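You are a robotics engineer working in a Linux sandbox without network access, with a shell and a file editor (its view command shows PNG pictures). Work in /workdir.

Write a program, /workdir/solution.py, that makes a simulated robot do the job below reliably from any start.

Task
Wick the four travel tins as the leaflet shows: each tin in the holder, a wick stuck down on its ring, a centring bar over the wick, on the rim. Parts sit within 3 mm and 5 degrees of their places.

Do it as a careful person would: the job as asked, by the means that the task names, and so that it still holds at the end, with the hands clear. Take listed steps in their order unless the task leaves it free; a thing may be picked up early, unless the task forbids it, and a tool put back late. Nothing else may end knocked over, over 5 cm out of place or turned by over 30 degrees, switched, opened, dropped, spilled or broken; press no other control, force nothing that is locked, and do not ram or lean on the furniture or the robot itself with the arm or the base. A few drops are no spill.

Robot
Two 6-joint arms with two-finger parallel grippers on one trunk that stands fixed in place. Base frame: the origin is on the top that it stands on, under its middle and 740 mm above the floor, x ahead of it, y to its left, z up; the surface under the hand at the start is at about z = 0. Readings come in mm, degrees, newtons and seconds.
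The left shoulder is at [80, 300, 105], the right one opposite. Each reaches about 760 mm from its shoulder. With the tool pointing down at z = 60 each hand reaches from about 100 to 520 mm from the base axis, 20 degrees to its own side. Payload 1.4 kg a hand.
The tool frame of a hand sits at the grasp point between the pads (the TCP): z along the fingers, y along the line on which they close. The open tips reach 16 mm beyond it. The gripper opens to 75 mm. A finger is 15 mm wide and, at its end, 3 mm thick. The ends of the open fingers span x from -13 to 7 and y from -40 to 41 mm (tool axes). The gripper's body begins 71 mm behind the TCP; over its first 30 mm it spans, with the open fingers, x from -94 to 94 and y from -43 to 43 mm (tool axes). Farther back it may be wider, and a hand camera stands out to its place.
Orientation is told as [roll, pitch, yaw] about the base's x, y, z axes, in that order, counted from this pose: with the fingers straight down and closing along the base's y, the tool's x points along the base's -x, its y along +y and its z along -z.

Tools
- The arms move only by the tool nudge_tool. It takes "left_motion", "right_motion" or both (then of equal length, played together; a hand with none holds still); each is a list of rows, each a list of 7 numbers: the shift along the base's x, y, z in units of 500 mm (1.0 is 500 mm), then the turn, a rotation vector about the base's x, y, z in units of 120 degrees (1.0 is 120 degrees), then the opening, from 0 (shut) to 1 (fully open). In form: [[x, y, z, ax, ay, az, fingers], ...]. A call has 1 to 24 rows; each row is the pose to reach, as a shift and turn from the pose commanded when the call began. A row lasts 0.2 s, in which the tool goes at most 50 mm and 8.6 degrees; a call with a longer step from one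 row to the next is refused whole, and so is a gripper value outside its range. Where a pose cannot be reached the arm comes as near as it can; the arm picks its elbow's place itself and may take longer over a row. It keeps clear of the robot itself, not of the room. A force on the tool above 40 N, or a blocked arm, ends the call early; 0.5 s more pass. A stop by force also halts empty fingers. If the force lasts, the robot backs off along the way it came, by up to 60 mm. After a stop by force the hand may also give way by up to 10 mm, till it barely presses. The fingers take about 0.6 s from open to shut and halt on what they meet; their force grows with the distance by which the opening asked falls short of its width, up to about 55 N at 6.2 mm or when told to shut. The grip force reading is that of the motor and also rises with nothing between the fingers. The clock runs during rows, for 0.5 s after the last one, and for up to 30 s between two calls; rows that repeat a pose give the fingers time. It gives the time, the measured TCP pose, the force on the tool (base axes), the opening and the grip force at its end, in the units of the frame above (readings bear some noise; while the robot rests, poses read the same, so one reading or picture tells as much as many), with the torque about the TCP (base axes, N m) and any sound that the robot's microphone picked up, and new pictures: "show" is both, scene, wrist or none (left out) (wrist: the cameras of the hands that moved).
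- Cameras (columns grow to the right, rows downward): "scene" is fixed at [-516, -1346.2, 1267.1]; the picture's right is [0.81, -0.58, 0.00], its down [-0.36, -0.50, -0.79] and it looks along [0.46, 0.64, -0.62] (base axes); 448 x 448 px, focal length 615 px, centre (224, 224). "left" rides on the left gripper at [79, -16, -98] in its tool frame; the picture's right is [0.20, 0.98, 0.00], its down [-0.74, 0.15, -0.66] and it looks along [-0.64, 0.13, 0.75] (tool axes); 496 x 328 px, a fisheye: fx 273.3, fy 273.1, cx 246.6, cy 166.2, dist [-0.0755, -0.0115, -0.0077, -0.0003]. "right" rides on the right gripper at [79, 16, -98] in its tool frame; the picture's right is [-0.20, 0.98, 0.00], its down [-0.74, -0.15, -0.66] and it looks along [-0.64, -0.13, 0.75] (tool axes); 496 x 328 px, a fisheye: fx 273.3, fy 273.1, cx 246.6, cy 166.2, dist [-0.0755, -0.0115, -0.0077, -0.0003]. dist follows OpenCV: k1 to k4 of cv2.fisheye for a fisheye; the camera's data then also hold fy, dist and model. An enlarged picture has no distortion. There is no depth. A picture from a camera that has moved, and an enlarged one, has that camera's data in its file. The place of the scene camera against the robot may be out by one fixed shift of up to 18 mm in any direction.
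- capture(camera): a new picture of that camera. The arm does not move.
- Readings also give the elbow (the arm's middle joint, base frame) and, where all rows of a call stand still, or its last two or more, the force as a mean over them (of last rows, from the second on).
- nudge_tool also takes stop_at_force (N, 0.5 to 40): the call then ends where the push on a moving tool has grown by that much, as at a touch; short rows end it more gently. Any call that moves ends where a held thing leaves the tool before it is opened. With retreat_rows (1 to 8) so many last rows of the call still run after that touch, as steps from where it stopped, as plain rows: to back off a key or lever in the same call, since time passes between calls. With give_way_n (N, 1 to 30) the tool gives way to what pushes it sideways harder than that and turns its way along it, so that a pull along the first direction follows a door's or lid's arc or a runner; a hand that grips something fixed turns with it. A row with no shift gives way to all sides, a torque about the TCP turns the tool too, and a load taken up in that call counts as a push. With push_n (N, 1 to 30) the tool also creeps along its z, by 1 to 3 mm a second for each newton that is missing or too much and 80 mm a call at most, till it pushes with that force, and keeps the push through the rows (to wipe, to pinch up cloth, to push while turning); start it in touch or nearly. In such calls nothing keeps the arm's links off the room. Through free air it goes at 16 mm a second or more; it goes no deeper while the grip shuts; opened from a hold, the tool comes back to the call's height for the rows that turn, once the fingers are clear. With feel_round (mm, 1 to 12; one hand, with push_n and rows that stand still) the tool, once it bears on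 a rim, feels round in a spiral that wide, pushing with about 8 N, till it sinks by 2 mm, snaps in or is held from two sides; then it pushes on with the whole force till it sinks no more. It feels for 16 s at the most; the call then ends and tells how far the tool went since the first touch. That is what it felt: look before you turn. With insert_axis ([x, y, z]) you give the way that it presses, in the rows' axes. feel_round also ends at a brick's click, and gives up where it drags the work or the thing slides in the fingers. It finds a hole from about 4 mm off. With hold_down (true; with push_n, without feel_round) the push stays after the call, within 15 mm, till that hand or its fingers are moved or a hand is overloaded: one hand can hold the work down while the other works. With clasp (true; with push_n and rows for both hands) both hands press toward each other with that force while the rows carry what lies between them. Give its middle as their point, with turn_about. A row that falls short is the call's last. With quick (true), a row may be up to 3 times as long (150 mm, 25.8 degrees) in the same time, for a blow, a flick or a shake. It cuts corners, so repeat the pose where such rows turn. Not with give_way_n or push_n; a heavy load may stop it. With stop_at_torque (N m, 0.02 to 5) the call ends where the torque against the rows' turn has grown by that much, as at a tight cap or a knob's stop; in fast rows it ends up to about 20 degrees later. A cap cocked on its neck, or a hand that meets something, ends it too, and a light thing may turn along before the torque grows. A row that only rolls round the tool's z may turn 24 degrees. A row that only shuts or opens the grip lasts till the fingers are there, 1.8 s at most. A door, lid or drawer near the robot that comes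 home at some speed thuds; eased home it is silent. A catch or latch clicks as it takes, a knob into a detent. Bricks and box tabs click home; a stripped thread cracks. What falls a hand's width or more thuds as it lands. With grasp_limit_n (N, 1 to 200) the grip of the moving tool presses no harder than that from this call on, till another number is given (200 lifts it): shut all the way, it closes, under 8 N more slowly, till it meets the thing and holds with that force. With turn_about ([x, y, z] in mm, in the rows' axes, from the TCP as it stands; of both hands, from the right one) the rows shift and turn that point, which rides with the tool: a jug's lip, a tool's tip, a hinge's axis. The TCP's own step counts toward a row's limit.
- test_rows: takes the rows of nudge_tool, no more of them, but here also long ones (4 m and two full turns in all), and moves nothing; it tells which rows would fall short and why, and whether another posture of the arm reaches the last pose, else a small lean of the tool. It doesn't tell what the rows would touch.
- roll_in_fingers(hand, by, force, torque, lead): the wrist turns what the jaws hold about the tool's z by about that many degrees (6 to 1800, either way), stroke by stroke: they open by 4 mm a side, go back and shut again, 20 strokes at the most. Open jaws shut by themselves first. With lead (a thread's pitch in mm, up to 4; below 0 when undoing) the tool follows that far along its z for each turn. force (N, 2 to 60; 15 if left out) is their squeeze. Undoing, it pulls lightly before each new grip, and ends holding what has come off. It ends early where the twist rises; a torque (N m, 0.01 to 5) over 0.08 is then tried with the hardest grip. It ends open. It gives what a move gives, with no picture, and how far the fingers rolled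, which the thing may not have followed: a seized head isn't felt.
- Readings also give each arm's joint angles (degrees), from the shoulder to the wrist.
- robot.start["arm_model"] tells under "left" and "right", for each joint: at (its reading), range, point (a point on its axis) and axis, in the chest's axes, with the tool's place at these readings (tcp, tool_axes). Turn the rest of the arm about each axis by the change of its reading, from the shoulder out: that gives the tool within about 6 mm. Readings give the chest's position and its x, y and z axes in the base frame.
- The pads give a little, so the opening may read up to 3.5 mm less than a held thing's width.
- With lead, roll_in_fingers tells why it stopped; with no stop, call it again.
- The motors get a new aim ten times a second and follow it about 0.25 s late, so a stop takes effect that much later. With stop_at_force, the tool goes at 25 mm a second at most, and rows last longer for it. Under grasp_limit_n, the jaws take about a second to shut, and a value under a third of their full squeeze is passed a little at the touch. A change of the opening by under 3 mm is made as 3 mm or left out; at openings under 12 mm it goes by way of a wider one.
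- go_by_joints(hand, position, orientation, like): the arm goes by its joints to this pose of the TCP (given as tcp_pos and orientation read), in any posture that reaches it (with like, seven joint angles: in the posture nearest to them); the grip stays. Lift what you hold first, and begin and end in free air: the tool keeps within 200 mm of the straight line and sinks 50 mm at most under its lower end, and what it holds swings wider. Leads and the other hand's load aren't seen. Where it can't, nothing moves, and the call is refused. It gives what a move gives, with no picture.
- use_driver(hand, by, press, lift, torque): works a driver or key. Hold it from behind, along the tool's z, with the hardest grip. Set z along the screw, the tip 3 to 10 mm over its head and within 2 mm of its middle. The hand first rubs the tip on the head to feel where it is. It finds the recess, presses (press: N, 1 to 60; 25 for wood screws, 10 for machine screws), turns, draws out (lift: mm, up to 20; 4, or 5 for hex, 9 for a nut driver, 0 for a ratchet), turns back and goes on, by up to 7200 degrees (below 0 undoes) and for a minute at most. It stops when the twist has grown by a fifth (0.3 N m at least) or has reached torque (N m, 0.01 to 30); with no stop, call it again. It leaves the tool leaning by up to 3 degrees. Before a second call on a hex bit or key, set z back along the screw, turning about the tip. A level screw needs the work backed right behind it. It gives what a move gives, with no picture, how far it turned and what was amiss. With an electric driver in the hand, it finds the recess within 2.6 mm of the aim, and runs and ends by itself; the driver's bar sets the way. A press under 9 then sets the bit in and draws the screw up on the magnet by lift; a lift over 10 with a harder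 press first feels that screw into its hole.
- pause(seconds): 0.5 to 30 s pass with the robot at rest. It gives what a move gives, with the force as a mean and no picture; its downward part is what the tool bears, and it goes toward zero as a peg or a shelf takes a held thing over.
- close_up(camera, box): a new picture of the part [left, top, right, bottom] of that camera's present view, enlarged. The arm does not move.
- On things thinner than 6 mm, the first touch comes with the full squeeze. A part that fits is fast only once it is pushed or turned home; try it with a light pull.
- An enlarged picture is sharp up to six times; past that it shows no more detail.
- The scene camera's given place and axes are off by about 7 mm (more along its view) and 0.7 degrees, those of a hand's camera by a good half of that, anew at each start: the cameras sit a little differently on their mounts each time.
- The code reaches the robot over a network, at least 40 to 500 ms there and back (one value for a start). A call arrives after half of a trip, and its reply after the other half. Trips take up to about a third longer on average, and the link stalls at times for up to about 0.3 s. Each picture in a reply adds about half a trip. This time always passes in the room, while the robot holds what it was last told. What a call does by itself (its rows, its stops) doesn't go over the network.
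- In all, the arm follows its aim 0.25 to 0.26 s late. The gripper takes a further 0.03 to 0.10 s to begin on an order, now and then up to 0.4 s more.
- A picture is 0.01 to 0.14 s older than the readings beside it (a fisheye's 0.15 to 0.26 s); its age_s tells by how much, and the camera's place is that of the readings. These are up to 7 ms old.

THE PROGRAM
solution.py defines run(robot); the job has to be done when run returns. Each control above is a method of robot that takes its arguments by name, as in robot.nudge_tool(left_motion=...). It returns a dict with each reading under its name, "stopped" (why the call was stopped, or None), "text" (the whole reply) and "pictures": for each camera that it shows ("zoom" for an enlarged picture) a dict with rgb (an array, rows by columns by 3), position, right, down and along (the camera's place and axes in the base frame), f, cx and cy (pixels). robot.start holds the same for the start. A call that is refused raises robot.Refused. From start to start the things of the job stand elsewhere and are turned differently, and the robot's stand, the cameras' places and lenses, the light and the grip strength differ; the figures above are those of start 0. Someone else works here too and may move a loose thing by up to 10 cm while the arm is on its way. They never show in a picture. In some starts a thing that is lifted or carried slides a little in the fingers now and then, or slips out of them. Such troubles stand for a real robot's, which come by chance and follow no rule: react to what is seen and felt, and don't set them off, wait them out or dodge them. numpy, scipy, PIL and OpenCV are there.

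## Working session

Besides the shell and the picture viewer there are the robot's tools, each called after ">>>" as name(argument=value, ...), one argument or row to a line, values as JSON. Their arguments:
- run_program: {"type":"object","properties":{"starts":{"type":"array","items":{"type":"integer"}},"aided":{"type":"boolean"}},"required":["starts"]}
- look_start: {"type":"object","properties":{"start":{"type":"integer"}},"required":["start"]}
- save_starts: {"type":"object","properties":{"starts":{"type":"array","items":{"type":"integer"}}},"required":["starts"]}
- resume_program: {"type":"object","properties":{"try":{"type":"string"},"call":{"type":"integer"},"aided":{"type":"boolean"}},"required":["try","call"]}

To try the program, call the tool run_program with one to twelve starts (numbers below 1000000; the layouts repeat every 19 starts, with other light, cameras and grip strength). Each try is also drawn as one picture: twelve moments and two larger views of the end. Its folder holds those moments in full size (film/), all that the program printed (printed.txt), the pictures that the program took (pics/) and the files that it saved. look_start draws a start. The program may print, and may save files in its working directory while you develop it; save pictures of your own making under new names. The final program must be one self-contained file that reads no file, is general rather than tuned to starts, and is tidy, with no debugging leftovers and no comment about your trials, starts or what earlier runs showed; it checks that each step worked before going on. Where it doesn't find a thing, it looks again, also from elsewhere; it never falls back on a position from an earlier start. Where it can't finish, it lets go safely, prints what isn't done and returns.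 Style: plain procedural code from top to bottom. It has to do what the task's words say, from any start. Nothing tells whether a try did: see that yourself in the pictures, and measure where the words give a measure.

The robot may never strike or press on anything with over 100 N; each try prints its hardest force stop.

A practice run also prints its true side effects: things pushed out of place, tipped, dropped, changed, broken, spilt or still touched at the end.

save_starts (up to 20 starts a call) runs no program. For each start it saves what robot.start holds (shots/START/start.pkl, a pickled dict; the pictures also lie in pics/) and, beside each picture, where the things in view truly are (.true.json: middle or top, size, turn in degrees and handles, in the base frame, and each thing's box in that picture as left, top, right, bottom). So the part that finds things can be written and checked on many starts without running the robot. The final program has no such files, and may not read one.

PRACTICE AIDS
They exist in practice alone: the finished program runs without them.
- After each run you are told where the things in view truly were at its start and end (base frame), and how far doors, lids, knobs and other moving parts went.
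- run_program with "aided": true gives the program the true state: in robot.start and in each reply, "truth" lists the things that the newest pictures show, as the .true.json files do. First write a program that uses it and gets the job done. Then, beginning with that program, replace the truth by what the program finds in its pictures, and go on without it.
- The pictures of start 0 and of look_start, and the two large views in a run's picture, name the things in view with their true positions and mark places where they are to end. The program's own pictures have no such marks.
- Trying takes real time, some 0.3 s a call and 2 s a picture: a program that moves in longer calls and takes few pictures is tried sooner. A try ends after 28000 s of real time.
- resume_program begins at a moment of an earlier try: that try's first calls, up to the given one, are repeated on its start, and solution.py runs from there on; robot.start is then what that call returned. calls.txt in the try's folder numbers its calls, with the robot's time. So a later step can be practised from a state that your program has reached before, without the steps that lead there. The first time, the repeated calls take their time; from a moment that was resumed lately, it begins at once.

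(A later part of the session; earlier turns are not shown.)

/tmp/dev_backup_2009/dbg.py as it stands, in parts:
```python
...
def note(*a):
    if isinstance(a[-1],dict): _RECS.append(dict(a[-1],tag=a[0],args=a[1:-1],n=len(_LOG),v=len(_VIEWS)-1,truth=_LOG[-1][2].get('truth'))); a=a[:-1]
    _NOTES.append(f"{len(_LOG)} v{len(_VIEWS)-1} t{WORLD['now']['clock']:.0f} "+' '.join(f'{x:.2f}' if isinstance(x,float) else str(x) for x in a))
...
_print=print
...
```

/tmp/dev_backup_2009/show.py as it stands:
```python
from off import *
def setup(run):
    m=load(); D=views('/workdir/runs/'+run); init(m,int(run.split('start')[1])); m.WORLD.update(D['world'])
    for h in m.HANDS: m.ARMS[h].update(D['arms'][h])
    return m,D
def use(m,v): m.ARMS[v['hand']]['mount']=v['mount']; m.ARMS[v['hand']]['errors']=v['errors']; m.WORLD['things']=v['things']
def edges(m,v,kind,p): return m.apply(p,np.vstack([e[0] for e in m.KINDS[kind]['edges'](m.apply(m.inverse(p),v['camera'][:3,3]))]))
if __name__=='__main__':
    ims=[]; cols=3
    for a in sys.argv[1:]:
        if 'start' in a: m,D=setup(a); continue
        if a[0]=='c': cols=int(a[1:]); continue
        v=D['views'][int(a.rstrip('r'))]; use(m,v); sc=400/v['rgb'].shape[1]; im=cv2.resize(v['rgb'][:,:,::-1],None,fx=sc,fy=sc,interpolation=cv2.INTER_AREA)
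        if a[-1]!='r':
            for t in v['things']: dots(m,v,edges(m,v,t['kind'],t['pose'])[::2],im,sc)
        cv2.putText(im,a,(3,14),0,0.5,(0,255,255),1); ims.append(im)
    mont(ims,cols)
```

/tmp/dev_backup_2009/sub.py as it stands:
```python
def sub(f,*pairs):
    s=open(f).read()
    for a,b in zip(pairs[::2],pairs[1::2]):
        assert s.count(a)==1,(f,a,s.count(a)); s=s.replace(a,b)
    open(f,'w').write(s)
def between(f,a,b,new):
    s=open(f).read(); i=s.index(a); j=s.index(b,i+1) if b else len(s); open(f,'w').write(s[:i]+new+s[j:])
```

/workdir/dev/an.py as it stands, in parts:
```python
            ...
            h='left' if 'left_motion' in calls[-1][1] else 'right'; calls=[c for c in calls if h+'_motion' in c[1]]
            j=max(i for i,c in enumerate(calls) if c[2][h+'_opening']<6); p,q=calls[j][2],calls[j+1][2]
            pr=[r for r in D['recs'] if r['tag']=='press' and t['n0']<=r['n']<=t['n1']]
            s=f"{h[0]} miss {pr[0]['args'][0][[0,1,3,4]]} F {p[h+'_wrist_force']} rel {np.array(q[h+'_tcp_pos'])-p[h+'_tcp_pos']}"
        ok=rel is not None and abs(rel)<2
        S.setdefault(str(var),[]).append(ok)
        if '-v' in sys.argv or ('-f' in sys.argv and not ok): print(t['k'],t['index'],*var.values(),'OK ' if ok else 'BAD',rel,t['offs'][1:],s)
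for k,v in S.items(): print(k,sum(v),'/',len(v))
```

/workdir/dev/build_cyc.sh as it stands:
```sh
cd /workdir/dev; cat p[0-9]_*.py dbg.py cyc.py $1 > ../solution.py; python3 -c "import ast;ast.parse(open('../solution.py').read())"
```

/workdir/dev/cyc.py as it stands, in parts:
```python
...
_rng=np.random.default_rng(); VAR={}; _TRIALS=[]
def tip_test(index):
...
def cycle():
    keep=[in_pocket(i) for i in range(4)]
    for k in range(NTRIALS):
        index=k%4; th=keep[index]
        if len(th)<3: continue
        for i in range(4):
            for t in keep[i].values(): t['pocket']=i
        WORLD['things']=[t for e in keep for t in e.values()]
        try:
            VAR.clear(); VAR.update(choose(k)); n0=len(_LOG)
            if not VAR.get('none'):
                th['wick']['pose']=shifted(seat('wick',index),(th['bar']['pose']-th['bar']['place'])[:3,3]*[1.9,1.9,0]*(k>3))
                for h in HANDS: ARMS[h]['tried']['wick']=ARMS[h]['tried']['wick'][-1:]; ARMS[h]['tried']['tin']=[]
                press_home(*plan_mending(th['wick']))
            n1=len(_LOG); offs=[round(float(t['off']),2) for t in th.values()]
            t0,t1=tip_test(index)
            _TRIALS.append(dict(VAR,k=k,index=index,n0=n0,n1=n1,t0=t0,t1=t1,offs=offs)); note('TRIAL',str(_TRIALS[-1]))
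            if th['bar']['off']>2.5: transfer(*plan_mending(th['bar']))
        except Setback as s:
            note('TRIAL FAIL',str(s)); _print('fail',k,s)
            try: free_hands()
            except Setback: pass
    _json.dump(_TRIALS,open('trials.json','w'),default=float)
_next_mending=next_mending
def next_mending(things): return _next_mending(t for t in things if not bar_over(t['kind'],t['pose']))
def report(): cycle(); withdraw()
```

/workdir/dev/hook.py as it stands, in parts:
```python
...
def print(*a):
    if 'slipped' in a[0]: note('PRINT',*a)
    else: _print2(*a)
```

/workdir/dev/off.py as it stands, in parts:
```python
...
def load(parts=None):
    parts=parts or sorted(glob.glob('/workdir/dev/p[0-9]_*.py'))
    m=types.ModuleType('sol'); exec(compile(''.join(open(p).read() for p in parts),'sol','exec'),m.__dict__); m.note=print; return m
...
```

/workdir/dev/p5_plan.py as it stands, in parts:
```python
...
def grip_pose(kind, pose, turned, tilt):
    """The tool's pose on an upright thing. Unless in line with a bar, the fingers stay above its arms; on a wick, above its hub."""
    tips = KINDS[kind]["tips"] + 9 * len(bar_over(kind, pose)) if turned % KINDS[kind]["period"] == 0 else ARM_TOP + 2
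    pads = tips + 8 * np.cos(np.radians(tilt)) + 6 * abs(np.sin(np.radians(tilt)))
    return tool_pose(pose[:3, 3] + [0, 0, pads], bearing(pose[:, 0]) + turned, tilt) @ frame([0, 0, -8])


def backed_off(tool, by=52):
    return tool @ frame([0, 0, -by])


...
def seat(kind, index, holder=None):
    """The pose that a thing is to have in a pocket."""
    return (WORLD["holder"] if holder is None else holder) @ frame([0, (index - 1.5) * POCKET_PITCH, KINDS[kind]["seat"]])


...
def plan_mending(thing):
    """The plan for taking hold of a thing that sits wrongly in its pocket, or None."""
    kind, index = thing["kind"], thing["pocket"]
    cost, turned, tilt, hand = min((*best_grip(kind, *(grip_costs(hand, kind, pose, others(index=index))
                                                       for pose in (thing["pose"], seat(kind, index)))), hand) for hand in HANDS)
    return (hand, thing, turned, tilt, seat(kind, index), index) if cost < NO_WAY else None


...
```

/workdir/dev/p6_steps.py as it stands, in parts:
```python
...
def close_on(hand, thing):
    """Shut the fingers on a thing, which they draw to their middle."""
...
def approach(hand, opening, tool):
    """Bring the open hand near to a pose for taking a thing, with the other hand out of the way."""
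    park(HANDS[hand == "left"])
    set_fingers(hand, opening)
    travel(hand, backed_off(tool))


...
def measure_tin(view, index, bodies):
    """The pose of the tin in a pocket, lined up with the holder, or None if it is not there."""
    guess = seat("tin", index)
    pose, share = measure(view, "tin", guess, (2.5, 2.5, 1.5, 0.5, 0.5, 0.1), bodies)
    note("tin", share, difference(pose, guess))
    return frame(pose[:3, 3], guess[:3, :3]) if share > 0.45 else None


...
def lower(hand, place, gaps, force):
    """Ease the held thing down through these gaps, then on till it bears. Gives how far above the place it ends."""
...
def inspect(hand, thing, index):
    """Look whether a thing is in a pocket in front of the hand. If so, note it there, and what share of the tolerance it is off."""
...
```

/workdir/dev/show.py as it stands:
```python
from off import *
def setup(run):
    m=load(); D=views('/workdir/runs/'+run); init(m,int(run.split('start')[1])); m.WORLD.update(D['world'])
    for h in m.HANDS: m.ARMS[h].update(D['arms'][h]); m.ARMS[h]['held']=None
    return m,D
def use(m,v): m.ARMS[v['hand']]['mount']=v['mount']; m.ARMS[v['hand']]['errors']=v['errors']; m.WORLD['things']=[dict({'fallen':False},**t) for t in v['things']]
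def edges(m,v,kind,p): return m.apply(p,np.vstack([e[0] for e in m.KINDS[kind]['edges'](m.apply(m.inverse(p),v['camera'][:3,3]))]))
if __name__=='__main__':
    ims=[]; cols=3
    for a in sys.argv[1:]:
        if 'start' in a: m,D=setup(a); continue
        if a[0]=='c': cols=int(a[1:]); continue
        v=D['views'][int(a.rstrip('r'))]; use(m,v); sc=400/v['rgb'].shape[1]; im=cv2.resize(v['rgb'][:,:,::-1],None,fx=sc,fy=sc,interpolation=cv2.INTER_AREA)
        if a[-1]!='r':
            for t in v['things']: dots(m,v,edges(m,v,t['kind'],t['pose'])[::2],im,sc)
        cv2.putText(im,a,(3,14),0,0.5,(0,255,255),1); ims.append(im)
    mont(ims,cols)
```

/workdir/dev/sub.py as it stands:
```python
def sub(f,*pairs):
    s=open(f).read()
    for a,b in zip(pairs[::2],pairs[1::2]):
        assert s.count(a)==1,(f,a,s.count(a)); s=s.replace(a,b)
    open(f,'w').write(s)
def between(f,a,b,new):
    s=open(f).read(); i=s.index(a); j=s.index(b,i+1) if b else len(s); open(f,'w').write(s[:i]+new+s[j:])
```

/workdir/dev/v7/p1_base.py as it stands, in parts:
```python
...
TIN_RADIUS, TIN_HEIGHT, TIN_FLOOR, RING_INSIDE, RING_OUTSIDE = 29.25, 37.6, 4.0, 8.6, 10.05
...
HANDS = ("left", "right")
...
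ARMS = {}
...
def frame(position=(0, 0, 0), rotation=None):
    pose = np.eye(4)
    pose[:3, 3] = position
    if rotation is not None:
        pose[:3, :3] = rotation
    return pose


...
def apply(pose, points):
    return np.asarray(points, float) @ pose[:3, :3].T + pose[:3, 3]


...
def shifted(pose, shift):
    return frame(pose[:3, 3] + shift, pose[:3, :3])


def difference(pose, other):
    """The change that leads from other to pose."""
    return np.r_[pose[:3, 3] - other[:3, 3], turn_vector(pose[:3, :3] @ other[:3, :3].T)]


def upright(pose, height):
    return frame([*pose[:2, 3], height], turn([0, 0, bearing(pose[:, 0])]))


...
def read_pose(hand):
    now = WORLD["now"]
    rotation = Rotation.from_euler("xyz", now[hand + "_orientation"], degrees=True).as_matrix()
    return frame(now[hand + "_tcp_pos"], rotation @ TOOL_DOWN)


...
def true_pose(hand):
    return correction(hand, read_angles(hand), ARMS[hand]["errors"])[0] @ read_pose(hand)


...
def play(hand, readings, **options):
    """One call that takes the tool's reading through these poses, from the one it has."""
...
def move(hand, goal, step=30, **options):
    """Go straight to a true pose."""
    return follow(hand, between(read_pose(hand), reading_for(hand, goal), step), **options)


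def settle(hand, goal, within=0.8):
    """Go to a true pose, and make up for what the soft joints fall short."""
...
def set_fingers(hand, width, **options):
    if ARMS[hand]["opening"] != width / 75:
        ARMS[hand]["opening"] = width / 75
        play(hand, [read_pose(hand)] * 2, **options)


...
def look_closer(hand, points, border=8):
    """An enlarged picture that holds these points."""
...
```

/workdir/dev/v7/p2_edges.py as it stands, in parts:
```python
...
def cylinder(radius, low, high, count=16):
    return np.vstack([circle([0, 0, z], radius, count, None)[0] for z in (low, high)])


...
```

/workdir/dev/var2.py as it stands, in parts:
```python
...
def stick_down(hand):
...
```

```bash
cd /workdir/dev; export OMP_NUM_THREADS=1 OPENBLAS_NUM_THREADS=1; grep -B3 'TRIAL FAIL' ../runs/045_start160/notes.txt | head -20 | cut -c1-110; vs=$(grep 'TRIAL FAIL' ../runs/045_start160/notes.txt | head -6 | cut -d' ' -f2 | tr -d v | sed 's/$/r/'); python3 show.py 045_start160 $vs
```

```text
1272 v302 t1594 tin 0.92 [ 0.6  2.3 -0.8  0.1  0.3  0. ]
1272 v302 t1594 sits 0 [ 0.6 -1.3  0. ] 0.56 0
1272 v302 t1594 sits 0 [ 2.  -1.3  0. ] 1.22 0
1272 v302 t1594 TRIAL FAIL the wick is not seen under its bar
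--
1326 v315 t1663 tin 0.61 [-0.9  2.2 -2.1 -0.7  0.2  0. ]
1326 v315 t1663 sits 0 [ 1.8 -1.5  0. ] 1.69 0
1326 v315 t1663 sits 0 [ 1.8 -1.4 -0. ] 1.76 0
1326 v315 t1663 TRIAL FAIL the wick is not seen under its bar
--
1332 v317 t1674 tin 0.76 [ 0.8 -1.2 -1.2  0.2  0.5  0. ]
1332 v317 t1674 sits 0.46 [0.6 0.7 0. ] 1.72 0
1332 v317 t1674 sits 0.44 [0.6 0.6 0. ] 1.13 0
1332 v317 t1674 TRIAL FAIL the wick is not seen under its bar
--
1337 v318 t1684 tin 0.88 [ 0.3  1.8 -0.8 -0.   0.3  0. ]
1337 v318 t1684 sits 0 [ 0.6 -1.3  0. ] 0.66 0
1337 v318 t1684 sits 0 [ 0.6 -1.2  0. ] 0.65 0
1337 v318 t1684 TRIAL FAIL the wick is not seen under its bar
--
```

View /workdir/pics/z.png

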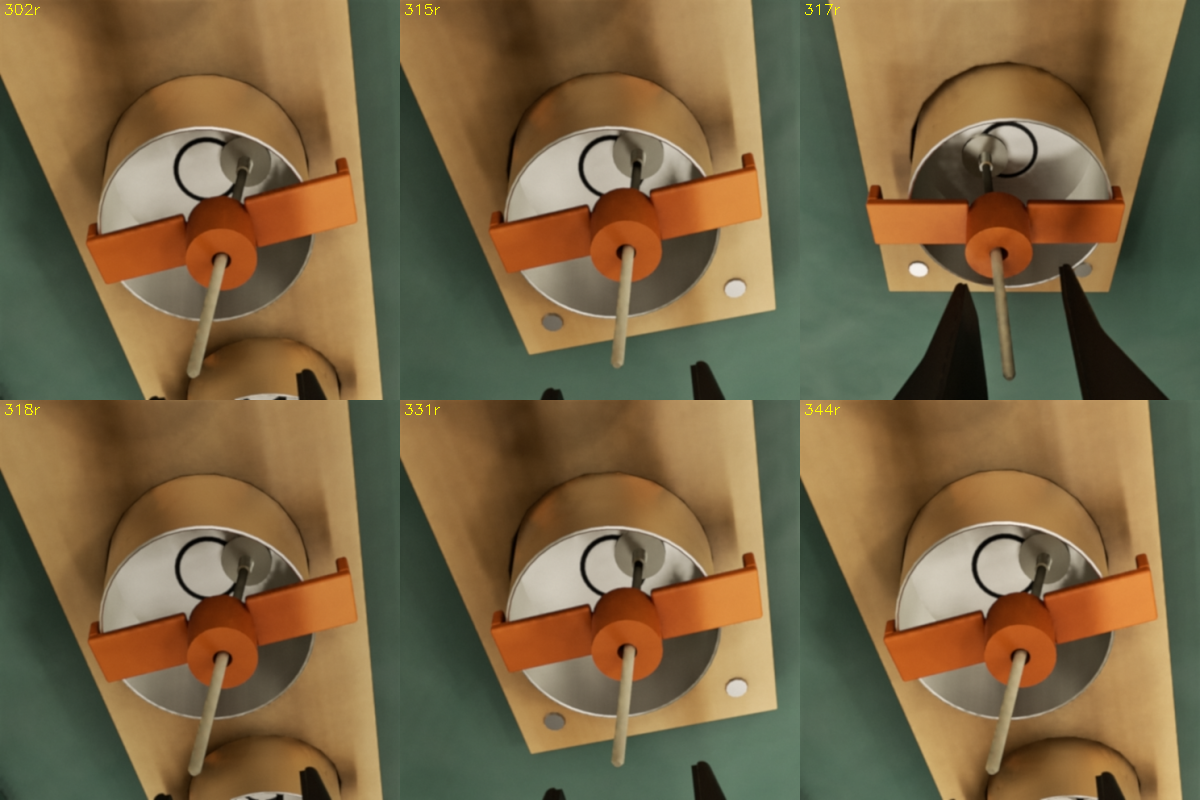

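```bash
cd /workdir/dev; python3 - <<'E'
from sub import *
between('cyc.py',"            if not VAR.get('none'):","            n1=len(_LOG)",'''            for h in HANDS: ARMS[h]['tried']['wick']=ARMS[h]['tried']['wick'][-1:]; ARMS[h]['tried']['tin']=[]
            w=th['wick']; w['pose']=seat('wick',index); hand,_,turned,tilt,place,_=plan_mending(w); tool=grip_pose('wick',place,turned,tilt)
            approach(hand,28,tool); pts=apply(seat('tin',index),cylinder(32,0,60))
            for back in (30,0):
                tin=measure_tin(look_closer(hand,pts),index,[])
                if tin is not None: place=shifted(tin,[0,0,TIN_FLOOR])
                tool=grip_pose('wick',place,turned,tilt); settle(hand,backed_off(tool,back),1)
                if back: move(hand,tool)
            for side in ((5,0) if last.get(index,True) else (0,)):
                settle(hand,tool@frame([0,side*np.sign(tool[0,1]),0]),0.7); set_fingers(hand,0,grasp_limit_n=30); set_fingers(hand,24)
            w['pose']=place; seen=inspect(hand,w,index); w['pocket']=index; n0=len(_LOG)
            note('press',difference(w['pose'],place),dict(kind='wick',pose=w['pose'],place=place))
            w['pose']=upright(w['pose'],place[2,3]); method(hand,w,place,tool,index)
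            move(hand,backed_off(true_pose(hand)))
            for t in (w,th['bar']): inspect(hand,t,index); t['pocket']=index
''')
sub('cyc.py',"            t0,t1=tip_test(index)\n","            t0,t1=tip_test(index); last[index]=None in t1[:2] or abs(t1[0]-t1[1])<3\n","    keep=[","    last={}; keep=[",
"_print('fail',k,s)","pass")
sub('an.py',"j=max(i for i,c in enumerate(calls) if c[2][h+'_opening']<6)","j=max([0]+[i for i,c in enumerate(calls) if c[2][h+'_opening']<6])",
"p,q=calls[j][2],calls[j+1][2]","p,q=calls[j][2],calls[min(j+1,len(calls)-1)][2]; si=[r for r in D['recs'] if r['tag']=='sits' and r['kind']=='wick' and t['n0']<r['n']<=t['n1']][-1]",
'''-p[h+'_tcp_pos']}"''','''-p[h+'_tcp_pos']} end {si['args'][1][:2]} {np.degrees(si['pose'][:2,2])}"''',
'''rel,t['offs'][1:],s)''','''rel,s)''')
E
cat > var3.py <<'E'
NTRIALS=56
def choose(k): return dict(v='NACLMGS'[k%7])
def method(hand,w,place,tool,index):
    v=VAR['v']
    def go(dz,n=3,**k): return play(hand,[shifted(read_pose(hand),[0,0,dz])]*n,**k)[hand+'_wrist_force'][2]
    if v=='N': return
    for _ in range(2 if v=='G' else 1):
        close_on(hand,w); held=true_pose(hand)@w['grip']; w['pocket']=index
        if v=='S': play(hand,[shifted(read_pose(hand),[0,0,-z]) for z in np.arange(1,21)*0.3])
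        else: lower(hand,held,(4,4,2) if v in 'LM' else (),8)
        if v in 'CM': go(0,5,grasp_limit_n=4); play(hand,[shifted(read_pose(hand),[0,0,-z]) for z in (1.5,3,4.5,6,6)])
        elif v!='S': stick_down(hand)
        ARMS[hand]['held']=None; set_fingers(hand,24)
        if v=='G': settle(hand,tool,1)
E
sh build_cyc.sh var3.py
```

```text
(no output)
```

>>> run_program(
  starts=[160],
  aided=true,
)

```text
start 160: the program ran to its end; ended at 4878 s after 3840 calls; force stops 0; side effects: none; picture: runs/046_start160/film.png
truly, at the start (base frame, mm): travel tin middle [137.0, -59.0, 19.0], turned 167.0 degrees; tabbed wick middle [463.0, -143.0, 51.0], turned 91.0 degrees; centring bar middle [445.0, -412.0, 11.0], turned -18.0 degrees; travel tin middle [378.0, 87.0, 19.0], turned 75.0 degrees; tabbed wick middle [463.0, -191.0, 51.0], turned 91.0 degrees; centring bar middle [399.0, -277.0, 11.0], turned 92.0 degrees; travel tin middle [507.0, 210.0, 19.0], turned 62.0 degrees; tabbed wick middle [464.0, -239.0, 51.0], turned 91.0 degrees; centring bar middle [283.0, -423.0, 11.0], turned -137.0 degrees; travel tin middle [233.0, 81.0, 19.0], turned 86.0 degrees; tabbed wick middle [465.0, -287.0, 51.0], turned 91.0 degrees; centring bar middle [184.0, -526.0, 11.0], turned 78.0 degrees; wick plate middle [459.0, -215.0, 3.0], turned -89.0 degrees; wick spool middle [630.0, 325.0, 40.0], turned 90.0 degrees; leaflet middle [612.0, -156.0, 133.0], turned -90.0 degrees; lid carton middle [630.0, -655.0, 40.0], turned -97.0 degrees
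truly, at the end (base frame, mm): travel tin middle [320.0, -219.0, 25.0], turned 178.0 degrees; tabbed wick middle [319.0, -221.0, 55.0], turned 94.0 degrees; centring bar middle [318.0, -221.0, 48.0], turned 1.0 degrees; travel tin middle [320.0, -40.0, 25.0], turned 59.0 degrees; tabbed wick middle [317.0, -309.0, 55.0], turned 48.0 degrees; centring bar middle [316.0, -45.0, 48.0], turned -178.0 degrees; travel tin middle [319.0, -130.0, 25.0], turned 8.0 degrees; tabbed wick middle [320.0, -133.0, 55.0], turned -178.0 degrees; centring bar middle [316.0, -310.0, 48.0], turned 179.0 degrees; travel tin middle [319.0, -310.0, 25.0], turned 11.0 degrees; tabbed wick middle [315.0, -46.0, 55.0], turned -83.0 degrees; centring bar middle [319.0, -133.0, 48.0], turned -179.0 degrees; wick plate middle [459.0, -214.0, 3.0], turned -89.0 degrees
clock 4878.2 calls 3840 views 840 cpu 451
```

```bash
cd /workdir/dev; python3 an.py 046 -v | sort -k3,3 -s | sed 's/  */ /g;s/\[ /[/g;s/, / /g'
```

```text
{'v': 'N'} 0 / 8
{'v': 'A'} 5 / 8
{'v': 'L'} 5 / 8
{'v': 'S'} 5 / 8
{'v': 'G'} 6 / 8
{'v': 'C'} 7 / 8
{'v': 'M'} 7 / 8
1 1 A OK 0 r miss [-0.3 -1.4 0.6 0.1] F [0.5 -0.9 12.3] rel [-0.8 0.1 -1.8] end [0.5 -1.6] [0.5 0. ]
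8 0 A OK 0 r miss [-0. -2. 0.9 -0.1] F [0.6 -0.2 11.4] rel [-0.8 0.2 -2.2] end [0.3 -2.1] [0.5 -0.1]
15 3 A BAD -3 r miss [0.6 -2.4 0.7 -0.3] F [1.2 1.2 9.8] rel [-1.1 -0.3 -2.5] end [-1.2 -0.5] [1.1 0.1]
22 2 A OK 0 r miss [0. 0. 0. 0.] F [0.0 0.8 11.2] rel [-0.1 0.3 -3.1] end [0.9 -0.8] [0.4 1.7]
29 1 A OK 0 r miss [-1.3 -4.1 -4.8 -1.6] F [0.9 -0.1 10.1] rel [-1.3 -0.1 -1.8] end [-1.6 -4. ] [0.8 0.7]
36 0 A BAD -6 r miss [0.8 -1.9 -2.1 0.4] F [1.2 0.2 8.7] rel [0.2 0.3 -2.3] end [0.6 -3.4] [0.6 0.2]
43 3 A BAD -3 l miss [0. 0. 0. 0.] F [1.4 -1.7 9.1] rel [0.3 0.3 0. ] end [0.8 -1.7] [1.2 -0.6]
50 2 A OK 0 r miss [-0.1 -1.9 -0.3 0.6] F [0.5 0.1 8.6] rel [-1. -0.4 -2.5] end [-1.4 -1.8] [0.5 0.1]
2 2 C OK 0 r miss [-0.2 -1.1 0.2 0.6] F [-0.1 -0.2 12.1] rel [-0.5 -0.1 -2.7] end [0.8 -0.7] [0.3 0.3]
9 1 C OK 0 r miss [2.1 -2. -3. 0.8] F [-0.2 0.0 10.7] rel [-0.2 -0.5 -2.9] end [1.2 -1.9] [0.5 -0.1]
16 0 C OK 0 r miss [1. -2.8 0.9 -0.2] F [0.4 -0.2 13.2] rel [-1.1 -0.4 -2.7] end [0.6 -0.9] [0.5 0.4]
23 3 C BAD -4 l miss [0.9 -1.5 -1.6 0.1] F [0.2 -1.1 11.4] rel [0.3 0.4 0.6] end [0.4 -1.9] [1.2 -0.5]
30 2 C OK 0 r miss [0.6 1.1 -0.2 0.8] F [-0.5 -0.2 12.1] rel [0.5 0.1 -3.2] end [-0.2 2. ] [0.5 0.5]
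37 1 C OK 0 r miss [1.2 -1.8 2.3 -1.4] F [1.2 0.8 14.8] rel [-0.7 -0.1 -3.3] end [-1.7 -5.6] [0.5 0.2]
44 0 C OK 0 r miss [-1.2 1.5 0.6 0.5] F [-1.1 -0.3 12.7] rel [-1.2 0. -4.1] end [-2.3 0.7] [0.6 -1. ]
51 3 C OK 0 l miss [1. -2. 1. 0.6] F [1.6 -0.3 8.3] rel [0.4 0.3 0.5] end [0.4 -1.7] [1.3 -0.8]
5 1 G OK 0 r miss [0.9 -1.5 -1.5 -0.1] F [1.0 0.3 9.3] rel [-0.9 -0.3 -1.2] end [0.7 -1. ] [-0.2 -0.3]
12 0 G OK 0 r miss [0.7 -1.1 0.5 0.5] F [0.4 -0.6 12.8] rel [-1.1 1. -3.5] end [0.9 0.8] [-0.4 -2.6]
19 3 G OK -1 l miss [-0.3 0. 1.3 0.4] F [2.3 -1.1 8.5] rel [0.1 0.3 0.2] end [-1.4 -1.3] [1. -0.8]
26 2 G BAD -4 r miss [-1.5 -1.1 -2.4 1.8] F [1.0 0.5 8.0] rel [-0.6 -0.5 -0.8] end [-1.1 -0.8] [0.6 0.8]
33 1 G OK 0 r miss [0.6 -2.2 2.2 -1.5] F [1.2 0.0 10.2] rel [-1.6 -0.3 -2.6] end [-1. -4.7] [0.5 0.6]
40 0 G BAD -6 r miss [-0.6 -1.4 0.6 0.4] F [1.2 -0.5 9.2] rel [-0.7 0. -3.5] end [2.6 -1. ] [0.1 -1.2]
47 3 G OK 0 l miss [0.8 -0.4 -1.5 -0. ] F [0.2 -1.2 8.4] rel [0.2 0.4 0.1] end [0.2 -2.7] [1.3 -0.7]
54 2 G OK 0 r miss [1.7 -0.1 -2. 0.6] F [0.5 0.1 10.0] rel [0.2 -0.5 -1.9] end [0.7 -1.9] [0.4 -0.2]
3 3 L BAD -3 r miss [-0.4 -1. -0.1 0.4] F [0.5 0.8 9.9] rel [-1.1 -0.1 -2.7] end [-1. -0.1] [0.5 0.1]
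10 2 L OK 0 r miss [0.7 -0.1 -0.4 0.5] F [0.6 0.3 12.0] rel [-0.4 -0.7 -2.6] end [-2.1 -3.1] [0.2 -0.3]
17 1 L OK 0 r miss [1.7 -1.3 -1.1 0. ] F [0.1 0.7 8.6] rel [-0.4 0.1 -1.7] end [-1.3 -3.2] [0.4 -0.1]
24 0 L OK 0 r miss [0.4 -3. 0.7 -0.8] F [0.0 -0.5 12.3] rel [0.2 0.2 -3.1] end [-1.2 -1.5] [0.4 0.3]
31 3 L BAD -6 l miss [1. 0.2 1.3 -0.7] F [1.5 -0.5 7.6] rel [0.2 0.4 0. ] end [1.1 -0.9] [1. -0.1]
38 2 L BAD -3 r miss [1. 2.7 -0.3 0.8] F [0.3 -0.1 11.1] rel [-0.5 -0.5 -3.2] end [-1.3 1.6] [0.8 1. ]
45 1 L OK 0 r miss [0.5 -4.8 1.9 -0.8] F [0.7 1.2 10.3] rel [-1.2 -0.8 -2.2] end [-2.1 -6.2] [0.8 0.7]
52 0 L OK 0 r miss [-1. -0.4 0.5 0.1] F [-0.5 -0.8 11.0] rel [0.5 0.1 -2.3] end [-2.8 0.3] [0.6 0.6]
4 0 M OK 0 r miss [0.9 -2. 0.5 -1. ] F [-1.5 0.1 10.9] rel [-0.2 -0.1 -3.5] end [-2.1 -2.1] [0.3 -0.2]
11 3 M BAD -5 l miss [1.7 -0.4 0.9 0.5] F [-0.2 1.3 13.2] rel [0.5 0.4 1.9] end [1.8 -0. ] [1.4 -0.8]
18 2 M OK 0 r miss [1.6 -3.2 2.7 -0.2] F [-0.8 0.0 14.2] rel [-1. 0.4 -4.7] end [-0.3 -5.8] [0.1 -1.6]
25 1 M OK 0 r miss [0.9 -1.4 -0.2 -0.8] F [0.9 0.4 13.0] rel [0. -0.6 -3.5] end [0.3 -1.4] [-0.9 -1.1]
32 0 M OK 0 r miss [0.6 -2.2 0.5 -0.4] F [0.6 -0.6 14.0] rel [-0.8 0.8 -3. ] end [-1.9 -3.8] [0.5 -0. ]
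39 3 M OK -1 l miss [-0. -0.4 0.8 1.2] F [0.3 -0.3 11.2] rel [0.4 0.1 1.3] end [-2.1 -1.3] [1.2 -0.8]
46 2 M OK 0 r miss [1.1 -1.5 -1.8 0.8] F [-0.9 -0.6 11.8] rel [-1.4 0.4 -4. ] end [1.4 -1.5] [0.6 0.2]
53 1 M OK 0 r miss [-0.2 -0.6 0.8 -0.3] F [0.3 0.4 12.5] rel [0. 0.2 -2.9] end [0.3 -1.3] [0. -0.2]
0 0 N BAD -4 r miss [0. -0.4 1.1 -0.3] F [-0.5 0.0 -0.4] rel [0. 0. 0.] end [-0.3 -0.8] [0.4 0.1]
7 3 N BAD -4 r miss [0.7 -0.8 0.2 -0.6] F [-1.6 0.1 -2.1] rel [0. 0. 0.] end [0.8 -1.1] [-0.8 1.1]
14 2 N BAD -2 r miss [0.5 -2.3 1.5 -0.2] F [0.1 0.8 -0.3] rel [0. 0. 0.] end [0.9 -3.7] [0.2 -0.4]
21 1 N BAD -5 r miss [0.3 -2. -2.7 1.1] F [-0.1 0.0 -0.1] rel [0. 0. 0.] end [-0.1 -3.5] [0.5 0. ]
28 0 N BAD -7 r miss [2. -1.6 0.6 0.5] F [0.4 -0.2 0.3] rel [0. 0. 0.] end [2.7 0.4] [0.5 -2.1]
35 3 N BAD -3 l miss [0. 0. 0. 0.] F [0.6 -1.9 0.1] rel [0. 0. 0.] end [0.4 -2.9] [1. -0.3]
42 2 N BAD -2 r miss [-0.4 -1.4 -0.1 0.3] F [-0.8 -0.4 -0.9] rel [0. 0. 0.] end [-0.4 0.7] [0.3 -0.3]
49 1 N BAD -4 r miss [0.7 -3.8 2.8 -1. ] F [0.1 -0.5 -0.9] rel [0. 0. 0.] end [-1.3 -7.5] [0.2 -0.3]
6 2 S BAD -3 r miss [1.3 -0.8 -0.1 -0.3] F [0.7 0.1 11.9] rel [0.3 0.9 -4.1] end [2. -1.9] [0. 0.8]
13 1 S BAD -4 r miss [0.8 -1.4 -1.3 0.2] F [-1.6 0.6 13.9] rel [-0.4 0. -3.7] end [0.8 -1.8] [0.4 0.5]
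20 0 S OK 0 r miss [1.1 -1.5 0.9 -0.8] F [-0.8 0.7 14.7] rel [-1. -0.1 -4.1] end [0.8 -1.7] [0.8 0.7]
27 3 S OK -1 l miss [0.1 -0.3 1.1 0.7] F [1.1 -0.6 10.1] rel [0.4 0.2 1.4] end [-1.6 -1.3] [1. -0.8]
34 2 S OK 0 r miss [-0.2 1.8 -0.2 0.8] F [-0.1 -0.5 14.6] rel [0.2 -0.4 -4.4] end [0.2 1.9] [0.7 0.6]
41 1 S OK 0 r miss [1.5 -2.5 2.4 -1.9] F [-0.4 0.0 10.4] rel [-0.7 -0.2 -2.9] end [0.2 -1.5] [-0.6 0.4]
48 0 S OK 0 r miss [-0.5 1.3 0.4 0.3] F [-1.2 0.6 16.2] rel [-1.4 0.1 -4.1] end [0.8 0.7] [-0. -1.3]
55 3 S BAD -3 l miss [0. 0. 0. 0.] F [0.3 0.1 10.2] rel [0.5 0.4 1.3] end [2. -3.] [1.3 -0.8]
```

```bash
cd /workdir/dev; python3 - <<'E'
import json,pickle
d='../runs/046_start160'; L=pickle.load(open(d+'/log.pkl','rb'))['log']
for t in json.load(open(d+'/trials.json')):
    if t['k'] in (2,23):
        for n,a,r in L[t['n0']:t['n1']]:
            if n=='nudge_tool':
                h='left' if 'left_motion' in a else 'right'; print(t['k'],len(a[h+'_motion']),r['clock'],r[h+'_tcp_pos'],r[h+'_orientation'],r[h+'_opening'],r[h+'_finger_force'],r[h+'_wrist_force'],r[h+'_ft_torque'])
E
ls -la --time-style=full-iso ../runs/040*/printed.txt ../runs/039*/printed.txt ../runs/04[456]*/printed.txt| cut -c30-
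```

```text
2 2 660.1 [316.2, -129.7, 89.1] [-0.6, -11.4, 86.4] 1.5 29.3 [1.6, -0.1, -0.3] [0.01, -0.03, -0.02]
2 1 661.2 [316.0, -130.0, 89.0] [-0.7, -11.5, 86.4] 1.5 29.1 [-0.3, -0.5, -0.9] [0.0, 0.02, 0.01]
2 5 662.9 [316.0, -130.1, 89.1] [-0.7, -11.5, 86.4] 1.9 8.1 [0.1, -0.7, 0.4] [0.0, 0.05, 0.02]
2 5 665.0 [316.5, -130.5, 87.2] [-1.0, -11.5, 86.4] 2.3 6.3 [-0.1, -0.2, 12.1] [-0.02, 0.07, 0.0]
2 2 666.2 [316.0, -130.6, 84.5] [-0.6, -11.1, 86.3] 24.3 0.1 [0.8, 0.4, 1.0] [-0.02, 0.02, 0.02]
2 2 667.2 [315.5, -141.5, 134.0] [-0.6, -11.0, 86.2] 24.3 0.0 [0.0, 0.0, 0.1] [-0.02, 0.0, 0.0]
23 2 2296.0 [316.4, -39.0, 91.3] [-0.3, -12.2, -72.7] 1.9 29.6 [-0.7, 1.3, 0.4] [-0.01, 0.02, -0.02]
23 1 2296.9 [315.6, -38.8, 90.1] [-0.2, -12.4, -72.7] 1.9 29.9 [-0.6, 0.3, 5.1] [-0.06, 0.0, -0.01]
23 1 2297.9 [315.6, -39.0, 90.6] [-0.1, -12.6, -72.7] 1.9 29.9 [-2.2, 2.7, -0.7] [-0.01, -0.01, 0.01]
23 5 2299.6 [315.6, -39.2, 90.7] [-0.1, -12.5, -72.7] 2.3 8.0 [-1.3, 0.8, 1.0] [-0.02, 0.0, -0.02]
23 5 2301.2 [315.8, -39.3, 89.4] [-0.1, -12.5, -72.7] 2.3 7.9 [0.2, -1.1, 11.4] [0.03, 0.07, -0.02]
23 2 2302.8 [316.1, -38.9, 90.0] [0.0, -12.6, -72.7] 24.3 0.2 [0.7, -0.9, 0.9] [0.01, -0.01, -0.02]
23 2 2303.9 [311.5, -27.4, 132.6] [-0.2, -12.1, -72.5] 24.3 0.0 [-0.8, 2.8, -0.9] [-0.02, -0.04, -0.02]
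 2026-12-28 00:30:55.875802790 +0000 ../runs/039_start160/printed.txt
 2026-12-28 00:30:50.077897533 +0000 ../runs/039_start161/printed.txt
 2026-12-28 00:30:41.425544270 +0000 ../runs/039_start163/printed.txt
 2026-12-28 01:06:26.143707122 +0000 ../runs/040_start160/printed.txt
 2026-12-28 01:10:22.236448006 +0000 ../runs/040_start161/printed.txt
 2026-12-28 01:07:55.339703117 +0000 ../runs/040_start163/printed.txt
 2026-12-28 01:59:09.319565068 +0000 ../runs/044_start160/printed.txt
 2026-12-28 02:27:28.987488737 +0000 ../runs/045_start160/printed.txt
 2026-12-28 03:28:02.159325576 +0000 ../runs/046_start160/printed.txt
```

```bash
cd /workdir/dev; sed -i 's/KINDS\[kind\]\["tips"\] + 9 \* len/KINDS[kind]["tips"] + 13 * len/' p5_plan.py; cat > var4.py <<'E'
NTRIALS=24
_o=int(_rng.integers(4))
def choose(k): return dict(v='PQRT'[(k+k//4+_o)%4])
def method(hand,w,place,tool,index):
    v=VAR['v']
    def ramp(depth,n,**k): play(hand,[shifted(read_pose(hand),[0,0,-z]) for z in np.linspace(0,depth,n+1)[1:]],**k)
    ARMS[hand]['opening']=0; play(hand,[read_pose(hand)]*3,grasp_limit_n=dict(P=1,Q=2,R=4,T=4)[v])
    ramp(7 if v=='T' else 11,10)
    if v=='T': ramp(3,6,grasp_limit_n=1)
    set_fingers(hand,24)
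E
sh build_cyc.sh var4.py
```

```text
(no output)
```

>>> run_program(
  starts=[160,161,163,164,166,167],
  aided=true,
)

```text
start 160: the program ran to its end; ended at 2320 s after 1775 calls; force stops 0; side effects: none; picture: runs/047_start160/film.png
truly, at the start (base frame, mm): travel tin middle [137.0, -59.0, 19.0], turned 167.0 degrees; tabbed wick middle [463.0, -143.0, 51.0], turned 91.0 degrees; centring bar middle [445.0, -412.0, 11.0], turned -18.0 degrees; travel tin middle [378.0, 87.0, 19.0], turned 75.0 degrees; tabbed wick middle [463.0, -191.0, 51.0], turned 91.0 degrees; centring bar middle [399.0, -277.0, 11.0], turned 92.0 degrees; travel tin middle [507.0, 210.0, 19.0], turned 62.0 degrees; tabbed wick middle [464.0, -239.0, 51.0], turned 91.0 degrees; centring bar middle [283.0, -423.0, 11.0], turned -137.0 degrees; travel tin middle [233.0, 81.0, 19.0], turned 86.0 degrees; tabbed wick middle [465.0, -287.0, 51.0], turned 91.0 degrees; centring bar middle [184.0, -526.0, 11.0], turned 78.0 degrees; wick plate middle [459.0, -215.0, 3.0], turned -89.0 degrees; wick spool middle [630.0, 325.0, 40.0], turned 90.0 degrees; leaflet middle [612.0, -156.0, 133.0], turned -90.0 degrees; lid carton middle [630.0, -655.0, 40.0], turned -97.0 degrees
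truly, at the end (base frame, mm): travel tin middle [320.0, -220.0, 25.0], turned 145.0 degrees; tabbed wick middle [320.0, -222.0, 55.0], turned 22.0 degrees; centring bar middle [318.0, -134.0, 48.0], turned -1.0 degrees; travel tin middle [320.0, -41.0, 25.0], turned 57.0 degrees; tabbed wick middle [320.0, -310.0, 55.0], turned 34.0 degrees; centring bar middle [317.0, -42.0, 48.0], turned 177.0 degrees; travel tin middle [320.0, -131.0, 25.0], turned 11.0 degrees; tabbed wick middle [320.0, -134.0, 55.0], turned 89.0 degrees; centring bar middle [319.0, -310.0, 48.0], turned 175.0 degrees; travel tin middle [320.0, -309.0, 25.0], turned 6.0 degrees; tabbed wick middle [316.0, -42.0, 55.0], turned 155.0 degrees; centring bar middle [319.0, -222.0, 48.0], turned -179.0 degrees; wick plate middle [459.0, -215.0, 3.0], turned -89.0 degrees
clock 2319.5 calls 1775 views 410 cpu 237

start 161: the program ran to its end; ended at 2442 s after 1491 calls; force stops 0; side effects: none; picture: runs/047_start161/film.png
truly, at the start (base frame, mm): travel tin middle [183.0, -130.0, 19.0], turned 104.0 degrees; tabbed wick middle [434.0, -92.0, 51.0], turned 98.0 degrees; centring bar middle [271.0, -563.0, 11.0], turned 55.0 degrees; travel tin middle [174.0, 213.0, 19.0], turned 7.0 degrees; tabbed wick middle [440.0, -140.0, 51.0], turned 98.0 degrees; centring bar middle [423.0, -490.0, 11.0], turned 58.0 degrees; travel tin middle [204.0, 68.0, 19.0], turned 69.0 degrees; tabbed wick middle [447.0, -188.0, 51.0], turned 98.0 degrees; centring bar middle [437.0, -362.0, 11.0], turned -127.0 degrees; travel tin middle [313.0, 210.0, 19.0], turned 48.0 degrees; tabbed wick middle [454.0, -235.0, 51.0], turned 98.0 degrees; centring bar middle [178.0, -268.0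, 11.0], turned 152.0 degrees; wick plate middle [439.0, -164.0, 3.0], turned -82.0 degrees; leaflet middle [611.0, -181.0, 133.0], turned -89.0 degrees; wick spool middle [630.0, 325.0, 40.0], turned 90.0 degrees; lid carton middle [630.0, -655.0, 40.0], turned -97.0 degrees
truly, at the end (base frame, mm): travel tin middle [389.0, -333.0, 28.0], turned 83.0 degrees; tabbed wick middle [317.0, -135.0, 55.0], turned 113.0 degrees; centring bar middle [316.0, -136.0, 48.0], turned -178.0 degrees; travel tin middle [406.0, -196.0, 24.0], turned 158.0 degrees; tabbed wick middle [403.0, -255.0, 25.0], turned -33.0 degrees; centring bar middle [439.0, -346.0, 9.0], turned 75.0 degrees; travel tin middle [326.0, -507.0, 19.0], turned -46.0 degrees; tabbed wick middle [326.0, -508.0, 49.0], turned 4.0 degrees; centring bar middle [401.0, -272.0, 12.0], turned -10.0 degrees; travel tin middle [319.0, -130.0, 25.0], turned 14.0 degrees; tabbed wick middle [434.0, -344.0, 8.0], turned -95.0 degrees; centring bar middle [327.0, -509.0, 42.0], turned 138.0 degrees
clock 2442.3 calls 1491 views 337 cpu 242

start 163: the program ran to its end; ended at 2864 s after 1778 calls; force stops 0; side effects: none; picture: runs/047_start163/film.png
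truly, at the start (base frame, mm): travel tin middle [136.0, 73.0, 19.0], turned -114.0 degrees; tabbed wick middle [470.0, -57.0, 51.0], turned 79.0 degrees; centring bar middle [339.0, -458.0, 11.0], turned 171.0 degrees; travel tin middle [557.0, 113.0, 19.0], turned -158.0 degrees; tabbed wick middle [461.0, -104.0, 51.0], turned 79.0 degrees; centring bar middle [222.0, -436.0, 11.0], turned -151.0 degrees; travel tin middle [360.0, 175.0, 19.0], turned -170.0 degrees; tabbed wick middle [451.0, -151.0, 51.0], turned 79.0 degrees; centring bar middle [434.0, -312.0, 11.0], turned 33.0 degrees; travel tin middle [240.0, 57.0, 19.0], turned 56.0 degrees; tabbed wick middle [442.0, -198.0, 51.0], turned 79.0 degrees; centring bar middle [364.0, -579.0, 11.0], turned 78.0 degrees; wick plate middle [451.0, -127.0, 3.0], turned -101.0 degrees; leaflet middle [619.0, -175.0, 133.0], turned -90.0 degrees; wick spool middle [630.0, 325.0, 40.0], turned 90.0 degrees; lid carton middle [630.0, -655.0, 40.0], turned -97.0 degrees
truly, at the end (base frame, mm): travel tin middle [320.0, -310.0, 25.0], turned 122.0 degrees; tabbed wick middle [320.0, -309.0, 55.0], turned -6.0 degrees; centring bar middle [317.0, -135.0, 48.0], turned -178.0 degrees; travel tin middle [321.0, -130.0, 25.0], turned -167.0 degrees; tabbed wick middle [315.0, -42.0, 56.0], turned 155.0 degrees; centring bar middle [318.0, -309.0, 48.0], turned 175.0 degrees; travel tin middle [320.0, -39.0, 25.0], turned 156.0 degrees; tabbed wick middle [318.0, -135.0, 55.0], turned 62.0 degrees; centring bar middle [316.0, -42.0, 48.0], turned 9.0 degrees; travel tin middle [320.0, -221.0, 25.0], turned 0.0 degrees; tabbed wick middle [316.0, -224.0, 55.0], turned 53.0 degrees; centring bar middle [317.0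, -224.0, 48.0], turned -175.0 degrees
clock 2864.0 calls 1778 views 410 cpu 235

start 164: the program ran to its end; ended at 2171 s after 1724 calls; force stops 0; side effects: none; picture: runs/047_start164/film.png
truly, at the start (base frame, mm): travel tin middle [165.0, -90.0, 19.0], turned 109.0 degrees; tabbed wick middle [447.0, -181.0, 51.0], turned 81.0 degrees; centring bar middle [244.0, -482.0, 11.0], turned -27.0 degrees; travel tin middle [277.0, 123.0, 19.0], turned -67.0 degrees; tabbed wick middle [440.0, -229.0, 51.0], turned 81.0 degrees; centring bar middle [331.0, -552.0, 11.0], turned -102.0 degrees; travel tin middle [427.0, 67.0, 19.0], turned -178.0 degrees; tabbed wick middle [432.0, -276.0, 51.0], turned 81.0 degrees; centring bar middle [213.0, -211.0, 11.0], turned 164.0 degrees; travel tin middle [288.0, 242.0, 19.0], turned 150.0 degrees; tabbed wick middle [425.0, -323.0, 51.0], turned 81.0 degrees; centring bar middle [557.0, -468.0, 11.0], turned 148.0 degrees; wick spool middle [630.0, 325.0, 40.0], turned 90.0 degrees; wick plate middle [431.0, -251.0, 3.0], turned -99.0 degrees; lid carton middle [630.0, -655.0, 40.0], turned -97.0 degrees; leaflet middle [618.0, -194.0, 133.0], turned -90.0 degrees
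truly, at the end (base frame, mm): travel tin middle [320.0, -310.0, 25.0], turned 52.0 degrees; tabbed wick middle [320.0, -309.0, 55.0], turned 87.0 degrees; centring bar middle [317.0, -225.0, 48.0], turned 8.0 degrees; travel tin middle [320.0, -130.0, 25.0], turned -100.0 degrees; tabbed wick middle [320.0, -39.0, 55.0], turned 95.0 degrees; centring bar middle [318.0, -133.0, 48.0], turned -6.0 degrees; travel tin middle [319.0, -221.0, 25.0], turned -177.0 degrees; tabbed wick middle [315.0, -225.0, 55.0], turned 53.0 degrees; centring bar middle [319.0, -309.0, 48.0], turned -178.0 degrees; travel tin middle [320.0, -40.0, 25.0], turned 103.0 degrees; tabbed wick middle [320.0, -133.0, 55.0], turned -173.0 degrees; centring bar middle [319.0, -40.0, 48.0], turned 178.0 degrees; wick plate middle [431.0, -252.0, 3.0], turned -99.0 degrees
123 Trying again: the tin is not where it was.
clock 2171.1 calls 1724 views 421 cpu 254

start 166: the program ran to its end; ended at 2264 s after 1577 calls; force stops 0; side effects: none; picture: runs/047_start166/film.png
truly, at the start (base frame, mm): travel tin middle [525.0, 177.0, 19.0], turned -66.0 degrees; tabbed wick middle [455.0, -91.0, 51.0], turned 78.0 degrees; centring bar middle [206.0, -150.0, 11.0], turned -14.0 degrees; travel tin middle [347.0, 184.0, 19.0], turned 27.0 degrees; tabbed wick middle [445.0, -138.0, 51.0], turned 78.0 degrees; centring bar middle [493.0, -484.0, 11.0], turned -83.0 degrees; travel tin middle [134.0, -54.0, 19.0], turned -39.0 degrees; tabbed wick middle [434.0, -185.0, 51.0], turned 78.0 degrees; centring bar middle [234.0, -417.0, 11.0], turned 95.0 degrees; travel tin middle [446.0, 17.0, 19.0], turned -1.0 degrees; tabbed wick middle [424.0, -231.0, 51.0], turned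 78.0 degrees; centring bar middle [300.0, -577.0, 11.0], turned -177.0 degrees; wick plate middle [434.0, -160.0, 3.0], turned -102.0 degrees; leaflet middle [613.0, -192.0, 133.0], turned -90.0 degrees; wick spool middle [630.0, 325.0, 40.0], turned 90.0 degrees; lid carton middle [630.0, -655.0, 40.0], turned -97.0 degrees
truly, at the end (base frame, mm): travel tin middle [320.0, -131.0, 25.0], turned -102.0 degrees; tabbed wick middle [421.0, -552.0, 4.0], turned 62.0 degrees; centring bar middle [255.0, -176.0, 13.0], turned 52.0 degrees; travel tin middle [438.0, -223.0, 25.0], turned -53.0 degrees; tabbed wick middle [320.0, -130.0, 55.0], turned 62.0 degrees; centring bar middle [448.0, -215.0, 48.0], turned -48.0 degrees; travel tin middle [355.0, -406.0, 19.0], turned -138.0 degrees; tabbed wick middle [448.0, -216.0, 55.0], turned 130.0 degrees; centring bar middle [320.0, -131.0, 48.0], turned 180.0 degrees; travel tin middle [325.0, -220.0, 33.0], turned 35.0 degrees; tabbed wick middle [353.0, -406.0, 49.0], turned 2.0 degrees; centring bar middle [353.0, -406.0, 42.0], turned -157.0 degrees
clock 2263.7 calls 1577 views 348 cpu 237

start 167: the program ran to its end; ended at 2630 s after 1884 calls; force stops 0; side effects: none; picture: runs/047_start167/film.png
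truly, at the start (base frame, mm): travel tin middle [179.0, 20.0, 19.0], turned -140.0 degrees; tabbed wick middle [467.0, -52.0, 51.0], turned 91.0 degrees; centring bar middle [404.0, -396.0, 11.0], turned 30.0 degrees; travel tin middle [289.0, 97.0, 19.0], turned -139.0 degrees; tabbed wick middle [468.0, -100.0, 51.0], turned 91.0 degrees; centring bar middle [173.0, -269.0, 11.0], turned -158.0 degrees; travel tin middle [311.0, 247.0, 19.0], turned -83.0 degrees; tabbed wick middle [469.0, -148.0, 51.0], turned 91.0 degrees; centring bar middle [515.0, -536.0, 11.0], turned -87.0 degrees; travel tin middle [450.0, 47.0, 19.0], turned -124.0 degrees; tabbed wick middle [470.0, -196.0, 51.0], turned 91.0 degrees; centring bar middle [361.0, -476.0, 11.0], turned -143.0 degrees; wick plate middle [464.0, -124.0, 3.0], turned -89.0 degrees; leaflet middle [615.0, -183.0, 133.0], turned -91.0 degrees; wick spool middle [630.0, 325.0, 40.0], turned 90.0 degrees; lid carton middle [630.0, -655.0, 40.0], turned -97.0 degrees
truly, at the end (base frame, mm): travel tin middle [319.0, -310.0, 25.0], turned 146.0 degrees; tabbed wick middle [320.0, -47.0, 55.0], turned 112.0 degrees; centring bar middle [318.0, -309.0, 48.0], turned 3.0 degrees; travel tin middle [320.0, -221.0, 25.0], turned -169.0 degrees; tabbed wick middle [315.0, -219.0, 55.0], turned 55.0 degrees; centring bar middle [319.0, -127.0, 48.0], turned -1.0 degrees; travel tin middle [320.0, -41.0, 25.0], turned -116.0 degrees; tabbed wick middle [321.0, -127.0, 55.0], turned 55.0 degrees; centring bar middle [318.0, -47.0, 48.0], turned 2.0 degrees; travel tin middle [320.0, -130.0, 25.0], turned -174.0 degrees; tabbed wick middle [319.0, -309.0, 55.0], turned 37.0 degrees; centring bar middle [316.0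, -219.0, 48.0], turned 180.0 degrees
clock 2629.7 calls 1884 views 419 cpu 250
```

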